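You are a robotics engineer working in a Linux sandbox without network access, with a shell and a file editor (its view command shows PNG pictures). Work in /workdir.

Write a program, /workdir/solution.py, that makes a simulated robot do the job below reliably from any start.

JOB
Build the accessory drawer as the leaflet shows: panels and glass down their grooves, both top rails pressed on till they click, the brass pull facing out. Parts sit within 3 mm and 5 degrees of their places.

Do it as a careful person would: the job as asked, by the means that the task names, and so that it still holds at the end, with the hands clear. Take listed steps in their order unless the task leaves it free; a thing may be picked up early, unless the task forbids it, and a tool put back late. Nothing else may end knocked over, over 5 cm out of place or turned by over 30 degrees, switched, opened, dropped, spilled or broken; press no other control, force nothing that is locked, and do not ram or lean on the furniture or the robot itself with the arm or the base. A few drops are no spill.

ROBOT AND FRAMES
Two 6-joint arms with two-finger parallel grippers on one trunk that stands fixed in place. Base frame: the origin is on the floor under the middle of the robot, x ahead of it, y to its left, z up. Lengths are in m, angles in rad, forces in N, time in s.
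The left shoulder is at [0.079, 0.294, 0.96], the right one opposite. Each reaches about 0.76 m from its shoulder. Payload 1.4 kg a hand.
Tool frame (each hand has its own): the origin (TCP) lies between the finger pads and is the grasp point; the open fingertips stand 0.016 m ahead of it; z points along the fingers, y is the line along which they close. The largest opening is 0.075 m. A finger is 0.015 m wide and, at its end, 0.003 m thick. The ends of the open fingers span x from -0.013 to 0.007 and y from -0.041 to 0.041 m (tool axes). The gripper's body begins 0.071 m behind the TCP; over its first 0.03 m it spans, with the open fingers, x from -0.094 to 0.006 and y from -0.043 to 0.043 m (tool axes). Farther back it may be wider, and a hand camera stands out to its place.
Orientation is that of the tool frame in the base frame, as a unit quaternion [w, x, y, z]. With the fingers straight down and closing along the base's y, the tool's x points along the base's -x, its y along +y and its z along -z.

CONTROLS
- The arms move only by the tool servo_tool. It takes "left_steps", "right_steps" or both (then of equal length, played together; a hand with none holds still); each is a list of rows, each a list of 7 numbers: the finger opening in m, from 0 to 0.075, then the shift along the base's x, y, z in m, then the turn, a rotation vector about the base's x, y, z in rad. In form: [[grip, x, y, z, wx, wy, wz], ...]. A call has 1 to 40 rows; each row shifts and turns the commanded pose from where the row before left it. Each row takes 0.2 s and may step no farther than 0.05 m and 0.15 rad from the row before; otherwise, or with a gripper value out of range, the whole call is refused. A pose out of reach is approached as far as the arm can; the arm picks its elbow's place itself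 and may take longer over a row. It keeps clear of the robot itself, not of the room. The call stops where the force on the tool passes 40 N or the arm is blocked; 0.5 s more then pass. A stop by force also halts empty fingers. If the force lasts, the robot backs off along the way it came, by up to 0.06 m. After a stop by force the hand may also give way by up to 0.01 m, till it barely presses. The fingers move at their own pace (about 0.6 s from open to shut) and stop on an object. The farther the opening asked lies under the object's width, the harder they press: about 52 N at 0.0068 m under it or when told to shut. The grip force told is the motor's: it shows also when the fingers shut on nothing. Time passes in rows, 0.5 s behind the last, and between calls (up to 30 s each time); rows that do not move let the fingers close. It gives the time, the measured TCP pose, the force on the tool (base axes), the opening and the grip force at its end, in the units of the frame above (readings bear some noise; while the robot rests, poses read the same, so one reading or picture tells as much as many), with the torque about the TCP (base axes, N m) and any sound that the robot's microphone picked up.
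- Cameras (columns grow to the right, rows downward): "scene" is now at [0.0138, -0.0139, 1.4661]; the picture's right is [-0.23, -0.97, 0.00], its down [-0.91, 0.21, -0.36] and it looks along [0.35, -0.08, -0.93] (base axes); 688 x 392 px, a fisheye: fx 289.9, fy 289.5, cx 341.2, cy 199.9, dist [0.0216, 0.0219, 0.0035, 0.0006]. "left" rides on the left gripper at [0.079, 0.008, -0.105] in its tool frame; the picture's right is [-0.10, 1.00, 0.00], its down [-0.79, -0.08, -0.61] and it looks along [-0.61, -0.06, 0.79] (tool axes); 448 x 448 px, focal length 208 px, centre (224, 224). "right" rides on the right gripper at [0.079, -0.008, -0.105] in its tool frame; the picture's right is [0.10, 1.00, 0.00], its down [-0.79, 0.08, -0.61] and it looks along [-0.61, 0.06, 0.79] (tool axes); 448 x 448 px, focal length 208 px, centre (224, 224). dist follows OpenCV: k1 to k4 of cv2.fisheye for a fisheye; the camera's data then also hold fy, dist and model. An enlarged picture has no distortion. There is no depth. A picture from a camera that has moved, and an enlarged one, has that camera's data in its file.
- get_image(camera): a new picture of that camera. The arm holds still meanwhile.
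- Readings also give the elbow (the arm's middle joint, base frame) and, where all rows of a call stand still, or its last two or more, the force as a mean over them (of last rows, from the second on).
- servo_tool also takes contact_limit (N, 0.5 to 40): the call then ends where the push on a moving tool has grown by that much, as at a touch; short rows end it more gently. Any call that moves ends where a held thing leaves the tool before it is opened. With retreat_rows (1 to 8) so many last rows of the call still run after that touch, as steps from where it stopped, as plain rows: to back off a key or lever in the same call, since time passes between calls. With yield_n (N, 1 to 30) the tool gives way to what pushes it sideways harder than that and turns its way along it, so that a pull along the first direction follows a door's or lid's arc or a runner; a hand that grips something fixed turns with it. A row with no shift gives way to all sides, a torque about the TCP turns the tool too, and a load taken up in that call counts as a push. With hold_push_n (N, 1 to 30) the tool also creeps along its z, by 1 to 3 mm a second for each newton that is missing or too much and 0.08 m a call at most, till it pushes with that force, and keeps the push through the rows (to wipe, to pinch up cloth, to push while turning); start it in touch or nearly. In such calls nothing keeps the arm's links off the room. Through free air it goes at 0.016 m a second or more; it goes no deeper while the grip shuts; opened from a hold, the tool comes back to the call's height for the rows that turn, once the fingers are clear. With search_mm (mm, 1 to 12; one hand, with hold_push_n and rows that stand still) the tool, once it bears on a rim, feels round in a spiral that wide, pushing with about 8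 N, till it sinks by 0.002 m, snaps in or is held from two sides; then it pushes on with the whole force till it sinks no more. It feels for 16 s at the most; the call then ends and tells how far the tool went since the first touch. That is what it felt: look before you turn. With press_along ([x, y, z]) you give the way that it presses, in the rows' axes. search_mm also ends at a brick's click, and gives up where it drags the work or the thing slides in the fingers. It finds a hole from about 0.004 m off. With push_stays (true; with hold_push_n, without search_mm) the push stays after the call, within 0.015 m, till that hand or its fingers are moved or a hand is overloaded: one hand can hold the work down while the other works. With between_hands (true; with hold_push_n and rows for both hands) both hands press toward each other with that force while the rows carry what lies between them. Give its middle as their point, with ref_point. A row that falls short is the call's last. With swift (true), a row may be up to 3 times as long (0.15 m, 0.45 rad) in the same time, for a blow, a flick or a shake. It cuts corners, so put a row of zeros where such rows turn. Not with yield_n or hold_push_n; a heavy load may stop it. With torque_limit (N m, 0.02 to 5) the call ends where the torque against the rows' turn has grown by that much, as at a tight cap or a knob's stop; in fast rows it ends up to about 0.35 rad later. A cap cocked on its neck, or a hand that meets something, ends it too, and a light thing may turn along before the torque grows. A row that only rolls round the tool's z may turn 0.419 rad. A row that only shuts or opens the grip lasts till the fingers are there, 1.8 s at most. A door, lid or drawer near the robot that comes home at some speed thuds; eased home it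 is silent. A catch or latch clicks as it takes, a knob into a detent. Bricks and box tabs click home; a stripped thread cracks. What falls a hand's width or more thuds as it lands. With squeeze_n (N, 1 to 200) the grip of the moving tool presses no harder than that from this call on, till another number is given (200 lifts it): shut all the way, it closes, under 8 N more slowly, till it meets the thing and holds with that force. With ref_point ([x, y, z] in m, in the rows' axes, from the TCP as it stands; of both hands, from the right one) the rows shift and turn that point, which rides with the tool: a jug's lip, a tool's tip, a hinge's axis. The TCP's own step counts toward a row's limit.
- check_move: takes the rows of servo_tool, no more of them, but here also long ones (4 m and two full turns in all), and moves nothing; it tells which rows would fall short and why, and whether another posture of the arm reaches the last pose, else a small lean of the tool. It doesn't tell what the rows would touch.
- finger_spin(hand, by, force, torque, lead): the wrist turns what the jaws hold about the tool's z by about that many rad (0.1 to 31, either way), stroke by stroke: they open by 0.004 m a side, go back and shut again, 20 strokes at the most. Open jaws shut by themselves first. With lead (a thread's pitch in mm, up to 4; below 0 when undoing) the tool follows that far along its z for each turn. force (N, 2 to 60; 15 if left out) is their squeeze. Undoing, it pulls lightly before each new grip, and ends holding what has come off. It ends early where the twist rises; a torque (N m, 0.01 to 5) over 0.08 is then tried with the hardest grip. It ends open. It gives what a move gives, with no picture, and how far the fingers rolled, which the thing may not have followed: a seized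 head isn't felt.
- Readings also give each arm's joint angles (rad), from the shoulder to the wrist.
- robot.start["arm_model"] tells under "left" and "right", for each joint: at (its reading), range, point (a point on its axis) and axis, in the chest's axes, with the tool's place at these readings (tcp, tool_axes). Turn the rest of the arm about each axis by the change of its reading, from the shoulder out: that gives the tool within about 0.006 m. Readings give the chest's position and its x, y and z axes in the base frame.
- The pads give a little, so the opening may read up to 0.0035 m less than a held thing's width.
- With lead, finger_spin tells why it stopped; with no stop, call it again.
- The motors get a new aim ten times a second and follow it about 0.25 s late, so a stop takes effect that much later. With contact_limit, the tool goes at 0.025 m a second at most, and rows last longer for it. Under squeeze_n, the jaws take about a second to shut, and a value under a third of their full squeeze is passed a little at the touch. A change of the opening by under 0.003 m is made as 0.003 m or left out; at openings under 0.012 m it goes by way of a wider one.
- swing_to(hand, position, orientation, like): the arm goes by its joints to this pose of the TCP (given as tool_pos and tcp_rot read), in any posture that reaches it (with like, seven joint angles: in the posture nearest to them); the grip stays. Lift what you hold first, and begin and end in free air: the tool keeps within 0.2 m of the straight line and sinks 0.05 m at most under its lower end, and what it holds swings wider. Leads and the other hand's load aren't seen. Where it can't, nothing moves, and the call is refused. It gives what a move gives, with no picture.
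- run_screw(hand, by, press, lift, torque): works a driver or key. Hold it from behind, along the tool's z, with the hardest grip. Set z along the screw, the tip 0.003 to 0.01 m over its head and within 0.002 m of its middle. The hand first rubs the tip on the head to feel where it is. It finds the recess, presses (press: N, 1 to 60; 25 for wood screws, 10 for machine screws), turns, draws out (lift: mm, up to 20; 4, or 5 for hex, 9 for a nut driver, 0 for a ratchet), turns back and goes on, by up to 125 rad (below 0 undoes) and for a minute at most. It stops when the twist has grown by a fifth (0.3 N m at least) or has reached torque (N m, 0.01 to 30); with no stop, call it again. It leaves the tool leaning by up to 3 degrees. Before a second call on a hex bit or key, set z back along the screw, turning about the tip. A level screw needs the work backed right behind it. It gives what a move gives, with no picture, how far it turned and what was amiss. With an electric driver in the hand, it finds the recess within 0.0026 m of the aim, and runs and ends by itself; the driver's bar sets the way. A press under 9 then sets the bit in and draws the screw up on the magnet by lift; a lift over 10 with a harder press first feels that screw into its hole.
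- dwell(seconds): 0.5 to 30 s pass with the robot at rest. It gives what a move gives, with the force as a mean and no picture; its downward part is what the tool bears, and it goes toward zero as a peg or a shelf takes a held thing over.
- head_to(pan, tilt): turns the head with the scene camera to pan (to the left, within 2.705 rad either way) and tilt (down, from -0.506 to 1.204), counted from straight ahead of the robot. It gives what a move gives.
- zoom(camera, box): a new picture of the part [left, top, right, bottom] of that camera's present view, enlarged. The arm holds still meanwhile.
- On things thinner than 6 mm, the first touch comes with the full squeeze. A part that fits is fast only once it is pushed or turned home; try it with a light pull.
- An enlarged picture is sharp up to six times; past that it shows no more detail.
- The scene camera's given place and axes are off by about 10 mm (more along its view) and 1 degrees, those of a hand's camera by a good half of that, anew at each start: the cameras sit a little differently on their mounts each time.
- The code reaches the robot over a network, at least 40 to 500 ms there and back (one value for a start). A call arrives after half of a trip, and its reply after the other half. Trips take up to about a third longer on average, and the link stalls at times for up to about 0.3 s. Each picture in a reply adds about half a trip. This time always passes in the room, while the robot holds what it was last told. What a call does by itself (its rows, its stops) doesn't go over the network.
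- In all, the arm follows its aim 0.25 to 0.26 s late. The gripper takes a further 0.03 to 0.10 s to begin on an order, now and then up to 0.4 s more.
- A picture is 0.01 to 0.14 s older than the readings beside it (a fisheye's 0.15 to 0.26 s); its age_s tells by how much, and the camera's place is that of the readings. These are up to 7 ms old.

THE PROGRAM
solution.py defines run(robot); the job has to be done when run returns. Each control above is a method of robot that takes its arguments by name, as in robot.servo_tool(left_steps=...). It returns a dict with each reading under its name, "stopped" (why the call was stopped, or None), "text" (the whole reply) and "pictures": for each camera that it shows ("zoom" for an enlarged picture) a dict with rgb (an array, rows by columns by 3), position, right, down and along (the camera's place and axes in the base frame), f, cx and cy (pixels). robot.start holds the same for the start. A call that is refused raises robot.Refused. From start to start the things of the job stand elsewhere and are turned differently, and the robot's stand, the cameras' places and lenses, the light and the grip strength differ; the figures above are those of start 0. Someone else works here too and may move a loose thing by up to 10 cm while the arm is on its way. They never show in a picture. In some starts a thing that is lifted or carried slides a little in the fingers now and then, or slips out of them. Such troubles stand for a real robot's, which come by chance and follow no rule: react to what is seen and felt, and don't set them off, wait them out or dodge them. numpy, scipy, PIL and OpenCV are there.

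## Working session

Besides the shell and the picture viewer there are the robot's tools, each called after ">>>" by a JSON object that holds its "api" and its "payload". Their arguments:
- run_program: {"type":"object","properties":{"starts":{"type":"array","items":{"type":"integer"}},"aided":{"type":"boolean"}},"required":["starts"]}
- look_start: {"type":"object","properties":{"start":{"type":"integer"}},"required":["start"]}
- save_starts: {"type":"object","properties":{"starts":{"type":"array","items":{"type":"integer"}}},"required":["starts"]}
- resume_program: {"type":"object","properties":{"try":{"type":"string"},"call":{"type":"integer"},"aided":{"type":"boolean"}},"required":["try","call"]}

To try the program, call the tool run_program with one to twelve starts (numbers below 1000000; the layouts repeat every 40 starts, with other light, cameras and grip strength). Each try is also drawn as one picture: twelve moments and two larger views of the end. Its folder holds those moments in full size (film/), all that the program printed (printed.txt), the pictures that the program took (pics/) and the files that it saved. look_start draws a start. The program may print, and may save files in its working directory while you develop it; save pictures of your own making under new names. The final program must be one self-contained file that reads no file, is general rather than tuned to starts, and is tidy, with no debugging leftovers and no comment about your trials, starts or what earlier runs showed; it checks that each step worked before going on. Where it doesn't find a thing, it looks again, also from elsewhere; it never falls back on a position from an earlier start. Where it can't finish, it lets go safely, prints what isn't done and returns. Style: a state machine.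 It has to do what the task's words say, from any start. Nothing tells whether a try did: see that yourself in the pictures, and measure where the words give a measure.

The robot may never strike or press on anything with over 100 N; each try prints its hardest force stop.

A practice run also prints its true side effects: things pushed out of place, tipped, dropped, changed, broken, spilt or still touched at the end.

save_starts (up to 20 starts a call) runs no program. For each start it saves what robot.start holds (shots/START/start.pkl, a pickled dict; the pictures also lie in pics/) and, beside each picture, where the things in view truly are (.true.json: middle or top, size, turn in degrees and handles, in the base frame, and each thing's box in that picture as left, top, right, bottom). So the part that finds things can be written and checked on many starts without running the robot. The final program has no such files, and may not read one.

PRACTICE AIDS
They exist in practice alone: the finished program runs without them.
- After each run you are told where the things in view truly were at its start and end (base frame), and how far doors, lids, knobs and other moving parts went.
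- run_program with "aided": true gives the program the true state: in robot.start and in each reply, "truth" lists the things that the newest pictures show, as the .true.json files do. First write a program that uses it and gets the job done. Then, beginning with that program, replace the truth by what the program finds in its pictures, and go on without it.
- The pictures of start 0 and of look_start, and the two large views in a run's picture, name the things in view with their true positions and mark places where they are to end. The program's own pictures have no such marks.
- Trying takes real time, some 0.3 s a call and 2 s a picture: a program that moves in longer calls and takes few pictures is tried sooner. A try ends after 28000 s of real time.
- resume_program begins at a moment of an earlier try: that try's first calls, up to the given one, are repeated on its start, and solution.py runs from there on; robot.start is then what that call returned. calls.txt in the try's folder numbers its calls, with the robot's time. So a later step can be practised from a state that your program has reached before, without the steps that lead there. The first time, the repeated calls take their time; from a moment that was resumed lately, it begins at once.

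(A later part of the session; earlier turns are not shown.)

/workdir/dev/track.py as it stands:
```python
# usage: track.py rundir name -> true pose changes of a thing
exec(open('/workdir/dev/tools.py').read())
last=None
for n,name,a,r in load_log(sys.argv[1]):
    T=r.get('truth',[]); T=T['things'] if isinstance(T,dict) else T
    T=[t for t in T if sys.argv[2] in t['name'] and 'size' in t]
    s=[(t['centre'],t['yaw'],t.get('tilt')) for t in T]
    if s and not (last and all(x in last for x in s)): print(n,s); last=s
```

>>> {"api": "run_program", "payload": {"starts": [74,79,80,81,82,83,84,85,86,87,88,89], "aided": true}}

```text
start 74: the program ran to its end; ended at 1349 s after 1098 calls; force stops 0; side effects: none; picture: runs/029_start74/film.png
truly, at the start (base frame, m): drawer floor middle [0.422, -0.106, 0.796], turned -165.0 degrees; side panel middle [0.452, 0.07, 0.784], turned -89.0 degrees; side panel middle [0.451, 0.135, 0.784], turned -89.0 degrees; back panel middle [0.43, -0.426, 0.784], turned 1.0 degrees; glass pane middle [0.429, -0.361, 0.784], turned 1.0 degrees; brass pull middle [0.312, 0.142, 0.756], turned -178.0 degrees; top rail middle [0.495, 0.225, 0.761], turned 90.0 degrees; top rail middle [0.353, -0.514, 0.761], turned 76.0 degrees; grey work board middle [0.426, -0.146, 0.752], turned -89.0 degrees; white lounge t-shirt middle [0.738, -0.233, 0.784], its own corners (two of the hem, then the upper outer ends) [[0.832, -0.225, 0.743], [0.728, -0.251, 0.742], [0.819, -0.104, 0.752], [0.807, -0.292, 0.741]], the middle of its top edge [0.628, -0.201, 0.745], 12% lying open
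truly, at the end (base frame, m): drawer floor middle [0.374, -0.15, 0.796], turned 171.0 degrees; side panel middle [0.512, -0.171, 0.8], turned -9.0 degrees; side panel middle [0.237, -0.13, 0.8], turned 171.0 degrees; back panel middle [0.358, -0.248, 0.8], turned -9.0 degrees; glass pane middle [0.388, -0.052, 0.8], turned -9.0 degrees; brass pull middle [0.39, -0.045, 0.824], turned 171.0 degrees; top rail middle [0.237, -0.129, 0.842], turned -9.0 degrees; top rail middle [0.511, -0.171, 0.842], turned 171.0 degrees
carry: the left arm was stopped: stopped in row 4 (left hand): the held thing left the tool; the commanded pose is now the measured one
solution.py:2408: UserWarning: Gimbal lock detected. Setting third angle to zero since it is not possible to uniquely determine all angles.
  _wrap(Job,'approach',None,lambda j: (log(j.robot.n,'%.0fs'%j.robot.t,'APPROACH'), j.task.giver and (_task(0,j.task),log('   meeting',show(j.task.thing.world)))))
enter: the second side panel does not go in
enter: the second side panel does not go in
enter: the second side panel does not go in
The drawer is built.

start 79: the program ran to its end; ended at 605 s after 494 calls; force stops 0; side effects: none; picture: runs/029_start79/film.png
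truly, at the start (base frame, m): drawer floor middle [0.418, -0.139, 0.796], turned -91.0 degrees; side panel middle [0.451, 0.076, 0.784], turned -91.0 degrees; side panel middle [0.452, 0.141, 0.784], turned -91.0 degrees; back panel middle [0.415, -0.419, 0.784], turned -1.0 degrees; glass pane middle [0.416, -0.354, 0.784], turned -1.0 degrees; brass pull middle [0.252, -0.16, 0.756], turned 163.0 degrees; top rail middle [0.511, 0.25, 0.76], turned 116.0 degrees; top rail middle [0.452, -0.572, 0.756], turned -21.0 degrees; grey work board middle [0.418, -0.139, 0.752], turned -91.0 degrees; white lounge t-shirt middle [0.738, -0.233, 0.784], its own corners (two of the hem, then the upper outer ends) [[0.832, -0.225, 0.743], [0.728, -0.251, 0.742], [0.819, -0.104, 0.752], [0.807, -0.292, 0.741]], the middle of its top edge [0.628, -0.201, 0.745], 12% lying open
truly, at the end (base frame, m): drawer floor middle [0.418, -0.139, 0.796], turned -91.0 degrees; side panel middle [0.417, -0.277, 0.8], turned -90.0 degrees; side panel middle [0.419, 0.0, 0.8], turned -91.0 degrees; back panel middle [0.518, -0.139, 0.8], turned 89.0 degrees; glass pane middle [0.319, -0.138, 0.8], turned 89.0 degrees; brass pull middle [0.312, -0.138, 0.824], turned -91.0 degrees; top rail middle [0.42, 0.0, 0.842], turned 89.0 degrees; top rail middle [0.417, -0.278, 0.842], turned 89.0 degrees
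The drawer is built.

start 80: the program ran to its end; ended at 1046 s after 705 calls; force stops 0; side effects: none; picture: runs/029_start80/film.png
truly, at the start (base frame, m): drawer floor middle [0.565, 0.002, 0.796], turned -85.0 degrees; side panel middle [0.561, 0.221, 0.784], turned -91.0 degrees; side panel middle [0.562, 0.286, 0.784], turned -91.0 degrees; back panel middle [0.525, -0.274, 0.784], turned -1.0 degrees; glass pane middle [0.526, -0.209, 0.784], turned -1.0 degrees; brass pull middle [0.369, 0.165, 0.756], turned 153.0 degrees; top rail middle [0.587, 0.441, 0.754], turned -157.0 degrees; top rail middle [0.532, -0.432, 0.754], turned 68.0 degrees; grey work board middle [0.529, 0.006, 0.752], turned -91.0 degrees
truly, at the end (base frame, m): drawer floor middle [0.547, -0.006, 0.796], turned -138.0 degrees; side panel middle [0.445, -0.1, 0.8], turned -138.0 degrees; side panel middle [0.651, 0.088, 0.8], turned -138.0 degrees; back panel middle [0.615, -0.078, 0.8], turned 42.0 degrees; glass pane middle [0.48, 0.067, 0.8], turned 42.0 degrees; brass pull middle [0.475, 0.072, 0.824], turned -138.0 degrees; top rail middle [0.65, 0.088, 0.842], turned -137.0 degrees; top rail middle [0.445, -0.099, 0.842], turned 42.0 degrees
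check: the second top rail has not clicked home
check: the second top rail has not clicked home
check: the second top rail has not clicked home
check: the second top rail or its place is not where it should be
grasp: the fingers did not shut squarely on the second top rail
grasp: the fingers did not shut squarely on the second top rail
The drawer is built.

start 81: the program ran to its end; ended at 782 s after 542 calls; force stops 0; side effects: none; picture: runs/029_start81/film.png
truly, at the start (base frame, m): drawer floor middle [0.478, -0.057, 0.796], turned -87.0 degrees; side panel middle [0.458, 0.181, 0.784], turned -89.0 degrees; side panel middle [0.457, 0.246, 0.784], turned -89.0 degrees; back panel middle [0.437, -0.314, 0.784], turned 1.0 degrees; glass pane middle [0.436, -0.249, 0.784], turned 1.0 degrees; brass pull middle [0.256, -0.067, 0.755], turned -118.0 degrees; top rail middle [0.423, 0.38, 0.757], turned 125.0 degrees; top rail middle [0.444, -0.435, 0.759], turned 61.0 degrees; grey work board middle [0.432, -0.034, 0.752], turned -89.0 degrees
truly, at the end (base frame, m): drawer floor middle [0.383, -0.035, 0.796], turned -123.0 degrees; side panel middle [0.458, 0.181, 0.784], turned -89.0 degrees; side panel middle [0.457, 0.246, 0.784], turned -89.0 degrees; back panel middle [0.467, -0.088, 0.8], turned 57.0 degrees; glass pane middle [0.436, -0.249, 0.784], turned 1.0 degrees; brass pull middle [0.319, 0.252, 0.756], turned 1.0 degrees; top rail middle [0.423, 0.38, 0.757], turned 125.0 degrees; top rail middle [0.444, -0.435, 0.759], turned 61.0 degrees
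check: the back panel does not sit in its place
search: the back panel is not to be seen
search: the back panel is not to be seen
search: the back panel is not to be seen
search: the back panel is not to be seen
plan: no hand can bring the back panel to its place
search: the back panel is not to be seen
Not done: back panel, first side panel, second side panel, glass pane, first top rail, second top rail, brass pull.

start 82: the program ran to its end; ended at 657 s after 462 calls; force stops 0; side effects: none; picture: runs/029_start82/film.png
truly, at the start (base frame, m): drawer floor middle [0.423, -0.042, 0.796], turned -91.0 degrees; side panel middle [0.458, 0.172, 0.784], turned -91.0 degrees; side panel middle [0.46, 0.237, 0.784], turned -91.0 degrees; back panel middle [0.416, -0.322, 0.784], turned -1.0 degrees; glass pane middle [0.418, -0.257, 0.784], turned -1.0 degrees; brass pull middle [0.32, 0.222, 0.756], turned -78.0 degrees; top rail middle [0.44, 0.322, 0.762], turned 76.0 degrees; top rail middle [0.446, -0.467, 0.756], turned -121.0 degrees; grey work board middle [0.423, -0.042, 0.752], turned -91.0 degrees
truly, at the end (base frame, m): drawer floor middle [0.373, -0.04, 0.796], turned -121.0 degrees; side panel middle [0.301, -0.16, 0.8], turned -121.0 degrees; side panel middle [0.445, 0.078, 0.8], turned -121.0 degrees; back panel middle [0.458, -0.091, 0.8], turned 59.0 degrees; glass pane middle [0.287, 0.011, 0.8], turned 59.0 degrees; brass pull middle [0.282, 0.015, 0.824], turned -121.0 degrees; top rail middle [0.445, 0.078, 0.842], turned 59.0 degrees; top rail middle [0.3, -0.159, 0.842], turned -121.0 degrees
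The drawer is built.

start 83: the program ran to its end; ended at 710 s after 461 calls; force stops 0; side effects: none; picture: runs/029_start83/film.png
truly, at the start (base frame, m): drawer floor middle [0.425, -0.141, 0.796], turned -91.0 degrees; side panel middle [0.457, 0.074, 0.784], turned -91.0 degrees; side panel middle [0.458, 0.139, 0.784], turned -91.0 degrees; back panel middle [0.422, -0.421, 0.784], turned -1.0 degrees; glass pane middle [0.423, -0.356, 0.784], turned -1.0 degrees; brass pull middle [0.269, -0.2, 0.756], turned -47.0 degrees; top rail middle [0.426, 0.286, 0.756], turned 124.0 degrees; top rail middle [0.386, -0.567, 0.754], turned 62.0 degrees; grey work board middle [0.425, -0.141, 0.752], turned -91.0 degrees
truly, at the end (base frame, m): drawer floor middle [0.426, -0.142, 0.796], turned -48.0 degrees; side panel middle [0.519, -0.245, 0.8], turned -49.0 degrees; side panel middle [0.334, -0.038, 0.8], turned -48.0 degrees; back panel middle [0.5, -0.076, 0.8], turned -48.0 degrees; glass pane middle [0.351, -0.208, 0.8], turned -48.0 degrees; brass pull middle [0.346, -0.212, 0.824], turned -48.0 degrees; top rail middle [0.334, -0.038, 0.842], turned 132.0 degrees; top rail middle [0.518, -0.246, 0.842], turned 132.0 degrees
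The drawer is built.

start 84: the program ran to its end; ended at 710 s after 564 calls; force stops 0; side effects: none; picture: runs/029_start84/film.png
truly, at the start (base frame, m): drawer floor middle [0.389, -0.028, 0.796], turned -179.0 degrees; side panel middle [0.397, 0.141, 0.784], turned -89.0 degrees; side panel middle [0.396, 0.206, 0.784], turned -89.0 degrees; back panel middle [0.371, -0.355, 0.784], turned 1.0 degrees; glass pane middle [0.37, -0.29, 0.784], turned 1.0 degrees; brass pull middle [0.246, 0.304, 0.756], turned 25.0 degrees; top rail middle [0.414, 0.359, 0.754], turned -112.0 degrees; top rail middle [0.337, -0.415, 0.762], turned -89.0 degrees; grey work board middle [0.369, -0.075, 0.752], turned -89.0 degrees; white lounge t-shirt middle [0.688, -0.133, 0.784], its own corners (two of the hem, then the upper outer ends) [[0.782, -0.125, 0.743], [0.678, -0.151, 0.742], [0.769, -0.004, 0.752], [0.757, -0.192, 0.741]], the middle of its top edge [0.578, -0.101, 0.745], 12% lying open
truly, at the end (base frame, m): drawer floor middle [0.346, -0.073, 0.796], turned -143.0 degrees; side panel middle [0.236, -0.159, 0.8], turned -143.0 degrees; side panel middle [0.457, 0.011, 0.8], turned -142.0 degrees; back panel middle [0.407, -0.152, 0.8], turned 37.0 degrees; glass pane middle [0.287, 0.006, 0.8], turned 37.0 degrees; brass pull middle [0.283, 0.012, 0.824], turned -143.0 degrees; top rail middle [0.457, 0.011, 0.842], turned -143.0 degrees; top rail middle [0.236, -0.158, 0.842], turned -143.0 degrees
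align: the first side panel or its place is not where it should be
align: the first side panel or its place is not where it should be
The drawer is built.

start 85: the program ran to its end; ended at 664 s after 470 calls; force stops 0; side effects: none; picture: runs/029_start85/film.png
truly, at the start (base frame, m): drawer floor middle [0.429, -0.092, 0.796], turned -91.0 degrees; side panel middle [0.462, 0.123, 0.784], turned -91.0 degrees; side panel middle [0.463, 0.188, 0.784], turned -91.0 degrees; back panel middle [0.425, -0.372, 0.784], turned -1.0 degrees; glass pane middle [0.426, -0.307, 0.784], turned -1.0 degrees; brass pull middle [0.274, 0.118, 0.758], turned -154.0 degrees; top rail middle [0.459, 0.319, 0.758], turned 35.0 degrees; top rail middle [0.454, -0.451, 0.762], turned -105.0 degrees; grey work board middle [0.429, -0.092, 0.752], turned -91.0 degrees
truly, at the end (base frame, m): drawer floor middle [0.43, -0.092, 0.796], turned -91.0 degrees; side panel middle [0.429, -0.231, 0.8], turned -91.0 degrees; side panel middle [0.432, 0.047, 0.8], turned -91.0 degrees; back panel middle [0.529, -0.093, 0.8], turned 89.0 degrees; glass pane middle [0.331, -0.09, 0.8], turned 89.0 degrees; brass pull middle [0.324, -0.09, 0.824], turned -91.0 degrees; top rail middle [0.432, 0.047, 0.842], turned 89.0 degrees; top rail middle [0.428, -0.231, 0.842], turned -91.0 degrees
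carry: the left arm was stopped: stopped in row 4 (left hand): the held thing left the tool; the commanded pose is now the measured one
lift: the left arm was stopped: stopped in row 6 (left hand): the held thing left the tool; the commanded pose is now the measured one
The drawer is built.

start 86: the program ran to its end; ended at 629 s after 527 calls; force stops 0; side effects: none; picture: runs/029_start86/film.png
truly, at the start (base frame, m): drawer floor middle [0.54, -0.123, 0.796], turned -90.0 degrees; side panel middle [0.569, 0.092, 0.784], turned -90.0 degrees; side panel middle [0.569, 0.157, 0.784], turned -90.0 degrees; back panel middle [0.54, -0.403, 0.784], turned 0.0 degrees; glass pane middle [0.54, -0.338, 0.784], turned 0.0 degrees; brass pull middle [0.51, 0.288, 0.756], turned -113.0 degrees; top rail middle [0.539, 0.232, 0.762], turned -90.0 degrees; top rail middle [0.493, -0.452, 0.76], turned -95.0 degrees
truly, at the end (base frame, m): drawer floor middle [0.491, -0.114, 0.796], turned -113.0 degrees; side panel middle [0.437, -0.242, 0.8], turned -113.0 degrees; side panel middle [0.546, 0.013, 0.8], turned -113.0 degrees; back panel middle [0.583, -0.152, 0.8], turned 67.0 degrees; glass pane middle [0.4, -0.075, 0.8], turned 67.0 degrees; brass pull middle [0.394, -0.072, 0.824], turned -113.0 degrees; top rail middle [0.546, 0.014, 0.842], turned -113.0 degrees; top rail middle [0.436, -0.242, 0.842], turned -113.0 degrees
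The drawer is built.

start 87: the program ran to its end; ended at 609 s after 450 calls; force stops 0; side effects: none; picture: runs/029_start87/film.png
truly, at the start (base frame, m): drawer floor middle [0.455, -0.059, 0.796], turned -179.0 degrees; side panel middle [0.469, 0.13, 0.784], turned -90.0 degrees; side panel middle [0.468, 0.195, 0.784], turned -90.0 degrees; back panel middle [0.442, -0.365, 0.784], turned 0.0 degrees; glass pane middle [0.441, -0.3, 0.784], turned 0.0 degrees; brass pull middle [0.288, 0.243, 0.756], turned -69.0 degrees; top rail middle [0.438, 0.27, 0.762], turned -90.0 degrees; top rail middle [0.401, -0.491, 0.758], turned 47.0 degrees; grey work board middle [0.44, -0.085, 0.752], turned -90.0 degrees
truly, at the end (base frame, m): drawer floor middle [0.386, -0.086, 0.796], turned -142.0 degrees; side panel middle [0.275, -0.171, 0.8], turned -142.0 degrees; side panel middle [0.496, -0.002, 0.8], turned -142.0 degrees; back panel middle [0.447, -0.164, 0.8], turned 38.0 degrees; glass pane middle [0.324, -0.008, 0.8], turned 38.0 degrees; brass pull middle [0.32, -0.003, 0.824], turned -142.0 degrees; top rail middle [0.495, -0.001, 0.842], turned -142.0 degrees; top rail middle [0.276, -0.171, 0.842], turned -142.0 degrees
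The drawer is built.

start 88: the program ran to its end; ended at 722 s after 458 calls; force stops 0; side effects: none; picture: runs/029_start88/film.png
truly, at the start (base frame, m): drawer floor middle [0.396, -0.02, 0.796], turned 17.0 degrees; side panel middle [0.415, 0.176, 0.784], turned -89.0 degrees; side panel middle [0.414, 0.241, 0.784], turned -89.0 degrees; back panel middle [0.389, -0.319, 0.784], turned 1.0 degrees; glass pane middle [0.389, -0.254, 0.784], turned 1.0 degrees; brass pull middle [0.251, 0.167, 0.756], turned -168.0 degrees; top rail middle [0.397, 0.392, 0.755], turned -131.0 degrees; top rail middle [0.39, -0.472, 0.755], turned -155.0 degrees; grey work board middle [0.387, -0.039, 0.752], turned -89.0 degrees; olive lounge shorts middle [0.699, 0.185, 0.77], its own corners (two of the hem, then the upper outer ends) [[0.748, 0.176, 0.741], [0.744, 0.287, 0.741], [0.627, 0.31, 0.744], [0.602, 0.168, 0.743]], the middle of its top edge [0.676, 0.266, 0.741], 19% lying open
truly, at the end (base frame, m): drawer floor middle [0.326, -0.042, 0.796], turned 9.0 degrees; side panel middle [0.464, -0.021, 0.8], turned -171.0 degrees; side panel middle [0.188, -0.063, 0.8], turned -171.0 degrees; back panel middle [0.31, 0.056, 0.8], turned 8.0 degrees; glass pane middle [0.342, -0.14, 0.8], turned 9.0 degrees; brass pull middle [0.343, -0.147, 0.824], turned 9.0 degrees; top rail middle [0.463, -0.021, 0.842], turned -171.0 degrees; top rail middle [0.188, -0.063, 0.842], turned 9.0 degrees
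The drawer is built.

start 89: the program ran to its end; ended at 615 s after 439 calls; force stops 0; side effects: none; picture: runs/029_start89/film.png
truly, at the start (base frame, m): drawer floor middle [0.41, -0.123, 0.796], turned 79.0 degrees; side panel middle [0.419, 0.111, 0.784], turned -90.0 degrees; side panel middle [0.419, 0.176, 0.784], turned -90.0 degrees; back panel middle [0.384, -0.383, 0.784], turned 0.0 degrees; glass pane middle [0.385, -0.318, 0.784], turned 0.0 degrees; brass pull middle [0.232, 0.098, 0.756], turned 18.0 degrees; top rail middle [0.404, 0.339, 0.755], turned 38.0 degrees; top rail middle [0.371, -0.514, 0.754], turned -176.0 degrees; grey work board middle [0.387, -0.103, 0.752], turned -90.0 degrees; white lounge t-shirt middle [0.688, -0.182, 0.784], its own corners (two of the hem, then the upper outer ends) [[0.782, -0.174, 0.743], [0.678, -0.2, 0.742], [0.769, -0.053, 0.752], [0.757, -0.242, 0.741]], the middle of its top edge [0.578, -0.15, 0.745], 12% lying open; olive lounge shorts middle [0.699, 0.135, 0.77], its own corners (two of the hem, then the upper outer ends) [[0.748, 0.126, 0.741], [0.744, 0.237, 0.741], [0.627, 0.26, 0.744], [0.602, 0.118, 0.743]], the middle of its top edge [0.676, 0.216, 0.741], 19% lying open
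truly, at the end (base frame, m): drawer floor middle [0.41, -0.123, 0.796], turned 79.0 degrees; side panel middle [0.385, -0.259, 0.8], turned -100.0 degrees; side panel middle [0.434, 0.014, 0.8], turned -101.0 degrees; back panel middle [0.312, -0.105, 0.8], turned 79.0 degrees; glass pane middle [0.508, -0.14, 0.8], turned 79.0 degrees; brass pull middle [0.514, -0.142, 0.824], turned 79.0 degrees; top rail middle [0.435, 0.014, 0.842], turned 79.0 degrees; top rail middle [0.384, -0.259, 0.842], turned -100.0 degrees
The drawer is built.
```

```bash
cd /workdir; sed -n 1,400p runs/029_start81/dbg.txt | cut -c1-190 | awk '/TASK back panel/{f=1} f' | head -90
```

```text
TASK back panel right to drawer floor take (-3.9 0.0 23.0 | y180.0 p14.0 r180.0) goal (0.0 99.0 51.6 | y180.0 p0.0 r0.0) ()
108 206s APPROACH
   110 obs r[-1.5 -3.3 0.4|-6.4 -1.6 -2.9] M 78 T 98 d[1.5 -0.0 -0.1|-0.0 0.9 0.0]
111 231s DESCEND
   113 obs r[-1.6 -3.3 0.0|-5.9 -0.0 -2.8] M 81 T 97 d[0.0 0.0 0.1|-0.0 -0.1 0.0]
   115 obs r[-1.6 -3.4 -0.0|-6.3 0.1 -1.9] M 76 T 98 d[-0.1 -0.0 0.0|-0.0 0.2 0.0]
115 236s GRASP
   grip 0.0075
116 238s LIFT
   119 obs r[-1.5 -3.5 0.2|-5.5 -0.6 -2.5] M 85/78 T 99/96 d[-0.1 0.0 -0.2|0.1 0.1 0.1]
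119 240s CARRY
   122 obs r[0.6 -3.3 0.1|-2.8 2.9 0.9] M 74/81 T 51/93 d[-0.1 0.4 0.1|0.3 -0.5 -4.2]
122 246s WATCH
   lookout (412.7 64.3 926.1 | y105.0 p63.0 r180.0)
   125 obs l[-2.3 -0.7 -0.7|-5.5 -3.1 -2.7] M 86
125 256s ALIGN
   128 obsn l[-2.4 -0.7 -0.7|-5.7 -3.4 -2.7] M 64/89/92 T 91/93/98 d[0.1 -0.5 0.2|0.2 -2.6 -0.8]
      OFF [ 1.7 -1.4 96.4  1.7 -2.2 96.7] roll -0.5 lead [ 1. -1.  2.] inhand [-0.1 0.2 0.1|1.0 -3.0 -4.7]
   132 obs l[-2.5 -0.8 -0.8|-5.9 -3.0 -2.8] M 74/95/95 T 89/96/97 d[-0.1 -0.1 0.0|-0.2 -0.0 -0.6]
      OFF [-0.1 -0.5 76.3 -0.1  0.  76. ] roll -0.3 lead [ 1. -1.  2.] inhand [-0.2 0.1 0.1|0.8 -3.1 -5.2]
132 260s ENTER
   136 obs l[-2.5 -0.7 -0.7|-5.7 -3.0 -3.2] M 80/97/96 T 87/95/94 d[-0.2 0.2 -0.1|0.3 0.1 -0.4]
      OFF [-0.5 -0.8 62.3 -0.5 -0.4 62. ] roll -0.5 lead [ 1. -0. -0.] inhand [-0.4 0.2 0.0|1.1 -3.0 -5.6]
136 262s LOWER
   140 obs l[-2.5 -0.6 -0.7|-5.8 -3.0 -3.0] M 79/93/95 T 64/96/80 d[-0.7 0.0 -0.0|0.0 -0.1 -0.0]
      OFF [ 0.1 -0.4  0.1  0.1 -0.5  0.7] roll -0.7 lead [ 0. -1. -4.] inhand [-0.6 0.2 -0.1|0.2 -2.6 -5.6]
140 266s RELEASE
   grip 0.0323
143 272s CHECK
   146 obsW l[-2.5 -0.5 -0.8|-6.3 -3.0 -2.8] M 80/94/94 T 87/81/84 d[-1.8 0.2 -0.2|0.7 -1.8 -1.0]
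      OFF [ 0.7 -2.5 -0.1  0.7 -3.4 -0.3] roll -1.8 lead [0. 0. 0.] inhand [-1.7 0.5 -0.6|-0.8 -4.9 -59.6]
PRINT check: the back panel does not sit in its place
146 272s RECOVER
   grip 0.0323
148 277s LOOK_ROUND
   153 best drawer floor 0.74 (387.4 -34.8 748.0 | y-122.4 p0.0 r0.0)
   153 best drawer floor 0.74 (387.4 -34.8 748.0 | y-122.4 p0.0 r0.0)
   154 best back panel 0.90 (475.5 -91.7 799.8 | y57.7 p-0.0 r-7.9)
   155 best back panel 0.16 (443.2 -304.0 783.5 | y1.2 p-0.0 r0.5)
   156 best back panel 0.09 (443.8 -306.3 781.1 | y1.3 p0.0 r-5.1)
   157 best back panel 0.56 (248.5 464.2 769.0 | y90.0 p1.2 r-104.9)
   158 best back panel 0.43 (350.9 555.6 761.2 | y0.5 p0.0 r-57.8)
   159 best back panel 0.85 (414.0 -71.8 770.7 | y58.0 p-0.8 r-120.2)
   160 best back panel 0.79 (427.8 -52.5 768.4 | y58.1 p-1.0 r-120.1)
   161 best first side panel 0.74 (462.1 182.6 783.8 | y1.4 p-0.1 r-0.2)
   162 best second side panel 0.71 (460.7 247.9 783.7 | y1.4 p-0.2 r-0.2)
   163 best glass pane 0.89 (442.9 -249.5 783.4 | y1.4 p-0.2 r-0.6)
   164 best first top rail 0.98 (450.9 -434.7 760.1 | y151.4 p-3.3 r-4.4)
   165 best second top rail 0.97 (424.4 380.1 760.0 | y35.1 p3.9 r-5.0)
   166 best brass pull 0.81 (322.2 253.1 755.8 | y1.1 p-0.0 r16.7)
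   166 best brass pull 0.80 (322.3 253.3 755.8 | y1.5 p-0.2 r16.9)
166 288s SEARCH
   168 obs l[-2.2 -2.6 -3.1|1.2 5.1 -1.7] M 84
   169 best back panel 0.00 (443.3 -313.7 783.6 | y1.4 p0.0 r0.0)
   170 best back panel 0.00 (443.3 -313.7 783.6 | y1.4 p0.0 r0.0)
   171 best back panel 0.57 (657.9 431.1 772.7 | y165.1 p-3.5 r97.8)
   172 best back panel 0.55 (656.5 554.4 770.9 | y10.6 p2.4 r-75.2)
   173 best back panel 0.54 (668.9 427.6 767.2 | y165.6 p0.4 r97.7)
   174 best back panel 0.50 (620.7 549.2 766.5 | y9.6 p1.2 r-72.6)
   176 obs l[-2.5 -2.9 -2.9|-1.4 -1.2 -0.4] M 74
   177 best back panel 0.35 (458.2 -311.3 783.6 | y2.0 p0.0 r-0.2)
   178 best back panel 0.55 (455.8 -307.0 775.4 | y3.5 p0.7 r-3.0)
   179 best back panel 0.75 (419.8 -16.8 770.2 | y75.0 p-2.6 r-116.8)
   180 best back panel 0.46 (408.3 12.5 765.0 | y85.2 p0.9 r-80.0)
   181 best back panel 0.45 (678.9 14.1 769.7 | y134.9 p-3.6 r100.7)
   182 best back panel 0.70 (430.4 -29.1 767.4 | y70.7 p-2.3 r-111.1)
   184 obs l[-2.8 -2.2 -3.0|-3.3 -6.7 -1.4] M 83
   185 best back panel 0.35 (429.4 -310.2 783.9 | y0.9 p0.0 r5.9)
   186 best back panel 0.43 (426.3 -313.0 780.9 | y1.5 p-0.2 r0.3)
   187 best back panel 0.44 (290.2 -479.1 767.4 | y89.2 p-2.1 r-89.0)
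   188 best back panel 0.40 (285.5 -513.3 760.3 | y92.2 p2.7 r-90.6)
   189 best back panel 0.48 (286.0 -593.9 766.3 | y112.2 p0.2 r-98.9)
   190 best back panel 0.27 (293.1 -557.8 764.9 | y90.4 p-0.2 r-57.3)
   193 obs r[-3.4 -2.4 0.1|-6.9 -0.6 -2.0] M 86
   194 best back panel 0.08 (448.4 -316.9 783.6 | y0.3 p0.0 r0.3)
   195 best back panel 0.19 (463.5 -310.7 784.9 | y1.9 p-0.3 r2.4)
   196 best back panel 0.63 (343.1 -663.4 774.1 | y3.1 p-3.4 r136.5)
   197 best back panel 0.20 (564.6 -662.2 766.2 | y116.6 p-0.1 r-58.2)
   198 best back panel 0.24 (530.1 -567.4 765.7 | y128.3 p0.6 r-123.6)
   199 best back panel 0.24 (547.3 -631.5 760.7 | y116.5 p-1.0 r-53.3)
   201 obs r[-3.1 -2.9 0.1|-3.0 2.6 -1.4] M 82
   202 best back panel 0.14 (443.1 -306.5 784.3 | y1.0 p0.0 r5.9)
   203 best back panel 0.14 (423.2 -307.3 781.1 | y0.4 p-0.5 r-5.1)
   204 best back panel 0.78 (434.5 -99.3 765.0 | y57.7 p-0.2 r-118.5)
   205 best back panel 0.90 (442.0 -89.1 765.9 | y57.7 p0.7 r-108.0)
   206 best back panel 0.37 (622.5 -11.7 762.3 | y2.4 p1.3 r-52.8)
   207 best back panel 0.82 (453.9 -69.0 765.6 | y57.6 p-0.5 r-101.4)
   209 obs r[-2.2 -2.2 0.0|-1.1 2.0 -1.6] M 76
   210 best back panel 0.00 (443.3 -313.7 783.6 | y1.4 p0.0 r0.0)
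   211 best back panel 0.00 (443.3 -313.7 783.6 | y1.4 p0.0 r0.0)
```

```bash
cd /workdir && awk '/TASK back panel/{exit} {print}' runs/029_start81/dbg.txt | cut -c1-170 | grep -v "^ *[0-9]* obs" | head -70; python3 dev/track.py runs/029_start81 "drawer floor" | tail -5;  python3 dev/track.py runs/029_start81 "back panel" | tail -5; python3 dev/track.py runs/029_start81 "grey work board"
```

```text
0 0s WAKE
4 9s SURVEY
   8 best drawer floor 0.61 (482.5 -55.9 748.0 | y-86.5 p0.0 r0.0)
   9 best back panel 0.73 (444.5 -314.4 783.7 | y1.4 p-0.2 r0.1)
   10 best first side panel 0.74 (462.4 182.7 783.7 | y1.4 p-0.1 r-0.2)
   11 best second side panel 0.71 (460.9 247.9 783.7 | y1.4 p-0.1 r-0.2)
   12 best glass pane 0.89 (443.0 -249.5 783.6 | y1.3 p-0.1 r-0.7)
   16 best drawer floor 0.57 (482.4 -55.4 748.0 | y-86.6 p0.0 r0.0)
   16 best drawer floor 0.53 (482.4 -55.4 748.0 | y93.4 p-0.0 r-0.0)
16 10s LOOK_ROUND
   19 best drawer floor 0.61 (482.4 -55.9 748.0 | y-86.5 p0.0 r0.0)
   19 best drawer floor 0.61 (482.4 -55.9 748.0 | y-86.5 p0.0 r0.0)
   20 best back panel 0.73 (444.4 -314.4 783.8 | y1.4 p-0.2 r0.1)
   21 best first side panel 0.74 (462.3 182.6 783.7 | y1.4 p-0.1 r-0.2)
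   22 best second side panel 0.71 (460.8 247.8 783.7 | y1.4 p-0.2 r-0.2)
   23 best glass pane 0.90 (442.9 -249.6 783.5 | y1.4 p-0.1 r-0.7)
   24 best first top rail 0.97 (451.6 -435.4 759.1 | y151.4 p-3.2 r-4.4)
   25 best second top rail 0.59 (217.4 -243.8 751.5 | y90.8 p-1.6 r-15.5)
   26 best second top rail 0.97 (425.4 380.7 758.9 | y35.1 p3.8 r-5.0)
   27 best brass pull 0.70 (255.9 -65.5 756.3 | y-120.2 p2.1 r-0.6)
   27 best brass pull 0.71 (255.9 -65.5 756.3 | y59.8 p-2.1 r0.6)
27 10s PLAN
TASK brass pull left to board take (5.7 -0.0 16.1 | y-0.0 p21.0 r180.0) goal (-320.0 -135.0 8.3 | y180.0 p0.0 r16.0) ()
27 10s APPROACH
   30 best brass pull 0.93 (259.9 -66.7 753.7 | y-117.6 p8.2 r32.7)
   30 best brass pull 0.93 (259.9 -66.6 753.9 | y-117.5 p8.4 r32.8)
30 64s PLAN
TASK brass pull left to board take (-0.0 8.0 8.9 | y-90.0 p-42.0 r-180.0) goal (-290.0 -105.0 8.3 | y90.0 p0.0 r16.0) ()
30 64s APPROACH
   33 best brass pull 0.93 (262.5 -69.0 751.4 | y-117.7 p9.0 r32.3)
   33 best brass pull 0.93 (262.5 -69.0 751.4 | y-117.7 p9.0 r32.3)
34 93s DESCEND
40 98s GRASP
   grip 0.0476
41 100s LIFT
46 106s CARRY
50 114s LAY_DOWN
52 122s RELEASE
   grip 0.0626
54 126s LOOK_ROUND
   58 best drawer floor 0.61 (482.4 -55.9 748.0 | y-86.5 p0.0 r0.0)
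   58 best drawer floor 0.61 (482.4 -55.9 748.0 | y-86.5 p0.0 r0.0)
   59 best back panel 0.73 (444.3 -314.3 783.9 | y1.4 p-0.2 r0.1)
   60 best first side panel 0.74 (462.2 182.6 783.7 | y1.4 p-0.1 r-0.2)
   61 best second side panel 0.71 (460.8 247.8 783.7 | y1.4 p-0.2 r-0.2)
   62 best glass pane 0.90 (443.0 -249.6 783.5 | y1.4 p-0.2 r-0.7)
   63 best first top rail 0.98 (451.3 -434.9 759.7 | y151.4 p-3.3 r-4.4)
   64 best second top rail 0.97 (424.6 380.0 759.7 | y35.1 p3.8 r-5.0)
   65 best brass pull 0.82 (322.5 253.3 755.6 | y1.0 p0.0 r16.3)
   65 best brass pull 0.82 (322.6 253.3 755.5 | y1.0 p0.0 r16.3)
65 129s PLAN
TASK drawer floor left to board take (-139.0 -99.0 76.0 | y180.0 p0.0 r180.0) goal (0.0 -50.0 0.0 | y-33.9 p0.0 r0.0) (14,)
65 129s APPROACH
68 155s DESCEND
72 160s GRASP
   grip 0.0218
73 162s DRAG
   76 best drawer floor 0.57 (465.1 -47.3 748.0 | y-83.9 p0.0 r0.0)
   79 best drawer floor 0.60 (429.3 -46.2 748.0 | y-86.0 p0.0 r0.0)
   82 best drawer floor 0.65 (400.4 -38.1 748.0 | y-86.1 p0.0 r0.0)
   85 best drawer floor 0.75 (375.3 -37.1 748.0 | y-92.3 p0.0 r0.0)
   88 best drawer floor 0.70 (385.9 -27.6 748.0 | y-104.2 p-0.0 r0.0)
   91 best drawer floor 0.70 (393.5 -31.5 748.0 | y-115.0 p-0.0 r0.0)
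   94 best drawer floor 0.72 (387.2 -35.1 748.0 | y-122.4 p0.0 r0.0)
94 193s RELEASE
   grip 0.0418
97 199s LOOK_ROUND
   101 best drawer floor 0.68 (387.4 -34.8 748.0 | y-122.4 p0.0 r0.0)
   101 best drawer floor 0.68 (387.4 -34.8 748.0 | y-122.4 p0.0 r0.0)
   102 best back panel 0.73 (444.2 -314.2 783.9 | y1.4 p-0.2 r0.1)
86 [([0.375, -0.031, 0.796], -100.0, 0)]
87 [([0.382, -0.028, 0.796], -105.0, 0)]
89 [([0.389, -0.028, 0.796], -109.0, 0)]
90 [([0.389, -0.032, 0.796], -115.0, 0)]
92 [([0.383, -0.035, 0.796], -123.0, 0)]
121 [([0.469, -0.087, 0.896], 57.0, 0)]
124 [([0.468, -0.087, 0.896], 57.0, 0)]
129 [([0.466, -0.088, 0.876], 57.0, 0)]
133 [([0.466, -0.088, 0.862], 57.0, 0)]
137 [([0.467, -0.088, 0.8], 57.0, 0)]
0 [([0.432, -0.034, 0.752], -89.0, 0)]
```

```bash
cd /workdir && cat dev/pics.py | head -20; python3 dev/pics.py 029_start81 3 448 144 145 146 150 151 152
```

```text
exec(open('/workdir/dev/tools.py').read())
d=sys.argv[1]; R=Replay(d)
ims=[]
for n in map(int,sys.argv[4:]):
    ims.append(label(cv2.imread(d+'/pics/'+R.files[n]),n))
mont(ims,int(sys.argv[2]),int(sys.argv[3]))Traceback (most recent call last):
  File "/workdir/dev/pics.py", line 2, in <module>
    d=sys.argv[1]; R=Replay(d)
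                     ~~~~~~^^^
  File "<string>", line 40, in __init__
  File "<string>", line 32, in load_log
FileNotFoundError: [Errno 2] No such file or directory: '029_start81/log.pkl'
```

```bash
cd /workdir && python3 dev/pics.py runs/029_start81 3 448 144 145 146 151 152 154; cat dev/tools.py | head -120
```

```text
import glob,pickle,json,time,sys,os
import numpy as np,cv2
os.system("rm -f /tmp/a.png")
np.set_printoptions(precision=3,suppress=True,linewidth=170)
for f in sorted(glob.glob('/workdir/src/*.py')): exec(compile(open(f).read(),f,'exec'))
def overlay(view,bodies,scenery=None,k=1,step=5):
    im=np.asarray(view.lens['rgb'])[...,::-1].copy()
    if k!=1: im=cv2.resize(im,None,fx=k,fy=k,interpolation=cv2.INTER_CUBIC)
    cols=[(0,0,255),(0,200,0),(255,0,255),(255,100,0),(0,140,255),(200,200,0)]
    for i,b in enumerate(bodies):
        if not len(b.shape.points): continue
        p,px,n=view.edge_points(b,scenery or bodies,step/k,5000)
        for u,v in (px+.5)*k-.5: cv2.circle(im,(int(round(u*4)),int(round(v*4))),3,cols[i%6],-1,cv2.LINE_AA,2)
    return im
def mont(ims,cols,size=None,out='/tmp/a.png'):
    size=size or ims[0].shape[1]
    ims=[cv2.resize(i,(size,int(i.shape[0]*size/i.shape[1])),interpolation=cv2.INTER_AREA if i.shape[1]>size else cv2.INTER_CUBIC) for i in ims]
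    h=max(i.shape[0] for i in ims); rows=(len(ims)+cols-1)//cols
    W=np.zeros((rows*h,cols*size,3),np.uint8)
    for k,i in enumerate(ims): W[k//cols*h:k//cols*h+i.shape[0],k%cols*size:(k%cols+1)*size]=i
    cv2.imwrite(out,W)
def label(im,t):
    cv2.putText(im,str(t),(4,16),cv2.FONT_HERSHEY_SIMPLEX,0.55,(0,0,0),3); cv2.putText(im,str(t),(4,16),cv2.FONT_HERSHEY_SIMPLEX,0.55,(0,255,255),1); return im
def show(T):
    e=Rotation.from_matrix(T[:3,:3]).as_euler('ZYX',degrees=True)
    return '(%.1f %.1f %.1f | y%.1f p%.1f r%.1f)'%(*T[:3,3]*1000,*e)
def tw(T):
    t=to_twist(T); return '[%.2f %.2f %.2f deg %.1f %.1f %.1f mm]'%(*t[:3]/DEG,*t[3:]/MM)
def sd(c):
    t=np.sqrt(np.diag(c)); return '<%.2f %.2f %.2f deg %.2f %.2f %.2f mm>'%(*t[:3]/DEG,*t[3:]/MM)
def load_log(d):
    out=[]; f=open(d+'/log.pkl','rb')
    while True:
        try: out.append(pickle.load(f))
        except EOFError: return out
class EndOfLog(BaseException): pass
class Replay:
    class Refused(Exception): pass
    def __init__(s,d):
        s.d=d; s.log=load_log(d); s.n=0; s.t=0
        fs=sorted((f for f in os.listdir(d+'/pics') if f.endswith('png') and not f.startswith('000')),key=lambda f:int(f.split('_')[0]))
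        s.files=dict(zip([e[0] for e in s.log[1:] if e[3].get('pictures')],fs)); s.start=s.get(0)
    def get(s,n):
        r=dict(s.log[n][3]); s.t=r.get('time_s',s.t)
        if 'refused' in r: raise s.Refused(r['refused'])
        r['pictures']={c:dict(p,rgb=cv2.imread(s.d+'/pics/'+(s.files[n] if n else '000_%s.png'%c))[...,::-1]) for c,p in r['pictures'].items()}
        return r
    def __getattr__(s,name):
        def call(**a):
            s.n+=1
            if s.n>=len(s.log) or s.log[s.n][1]!=name: raise EndOfLog((s.n,name))
            return s.get(s.n)
        return call
def true_things(s):
    T={}
    for c in ('scene','left','right'):
        for t in json.load(open(f'/workdir/shots/{s%40}/pics/000_{c}.true.json'))['things']:
            if 'size' in t: T[(t['name'],tuple(t['centre']))]=t
    return list(T.values())
log=print
def det_sets():
    class O: start=pickle.load(open('/workdir/shots/0/start.pkl','rb'))
    for s,head,L,pics,T in pickle.load(open('/workdir/dev/det.pkl','rb')):
        w=World(O); w.arms=[]; w.head.local=head
        for p in w.parts[:4]: p.found=True
        for b,l in zip(w.things,L): b.local=l
        yield s,w,[View(p,w.head) for p in pics],[(t,View(p,w.head),f) for t,p,f in T]
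def crop(im,view,body,m=15):
    px=view.project(body.box)[0]; c=(px.min(0)+px.max(0))/2; h=(px.max(0)-px.min(0)).max()/2+m
    k=im.shape[0]/view.size[1]
    return cv2.getRectSubPix(im,(int(2*h*k),)*2,tuple(map(float,c*k)))
def true_world(s):
    class O: start=pickle.load(open('/workdir/shots/%d/start.pkl'%s,'rb'))
    w=World(O); P={}
    for t in true_things(s):
        n=t['name'][:2]; T=flat_pose(*t['centre'][:2],(t['yaw']+(90 if n in('si','to') else 0))*DEG,t['centre'][2])
        if n=='br': T=shift(z=.001)@T@pose(rot_x(t['tilt']*DEG))
        if n=='to': T=shift(z=.001)@T
        P.setdefault(n,[]).append(T)
    w.board.local=P['ba'][0]@inv(w.parts[0].rack); w.board.local[2,3]=BOARD_TOP
    w.drawer.local=P['dr'][0]; w.drawer.local[2,3]=BOARD_TOP
    for p,T in zip(w.parts,P['ba']+P['si']+P['gl']+(P['to']*2)[:2]+P['br']): p.local=T; p.found=True
    if len(P['to'])==1: w.parts[5].found=False
    return w
_RP={}
def load_case(c):
    R=_RP.setdefault(c['d'],None) or Replay(c['d']); _RP[c['d']]=R
    if not hasattr(R,'w') or not isinstance(R.__dict__.get('w'),World): R.w=World(R)
    w=R.w; B=[w.head,w.board,w.drawer]+w.parts+[b for a in w.arms for b in a.bodies]
    for b,l,p in zip(B,c['local'],c['parent']): b.expect(l,spread(0,0)); b.parent=None if p is None else B[p]
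    for p,f,dn in zip(w.parts,c['found'],c['done']): p.found=f; p.done=dn
    for a,t,l in zip(w.arms,c['tool'],c['load']): a.tool=t; a.load=B[l] if l else None
    views=[View(list(R.get(n)['pictures'].values())[0],B[k]) for n,k in zip(c['ns'],c['cams'])]
    return w,B,views
def load_snap(f):
    _RP.clear(); __import__('gc').collect()
    c=pickle.load(open(f,'rb')); w,B,_=load_case(c); R=_RP[c['d']]; pics=[]
    for a,(e,ec),t in zip(w.arms,c['error'],c['tool']): a.error,a.error_cov=e,ec; a.angles=a.solve(t); a.predict()
    for n in range(c['n']+1,len(R.log)):
        if R.log[n][1]!='zoom': break
        pics.append(R.get(n)['pictures']['zoom'])
    views=[View(p,w.head) for p in pics[:20]]
    def cv(points,arm=None):
        def sc(v):
            px,dp=v.project(points); return v.frames(px,dp).mean()*3+np.ptp(px,axis=0).max()/v.size[0]-norm(px.mean(0)/v.size-0.5)
        return max(views,key=sc)
    w.close_view=cv; w.overview=lambda: views[:3]
    return w
```

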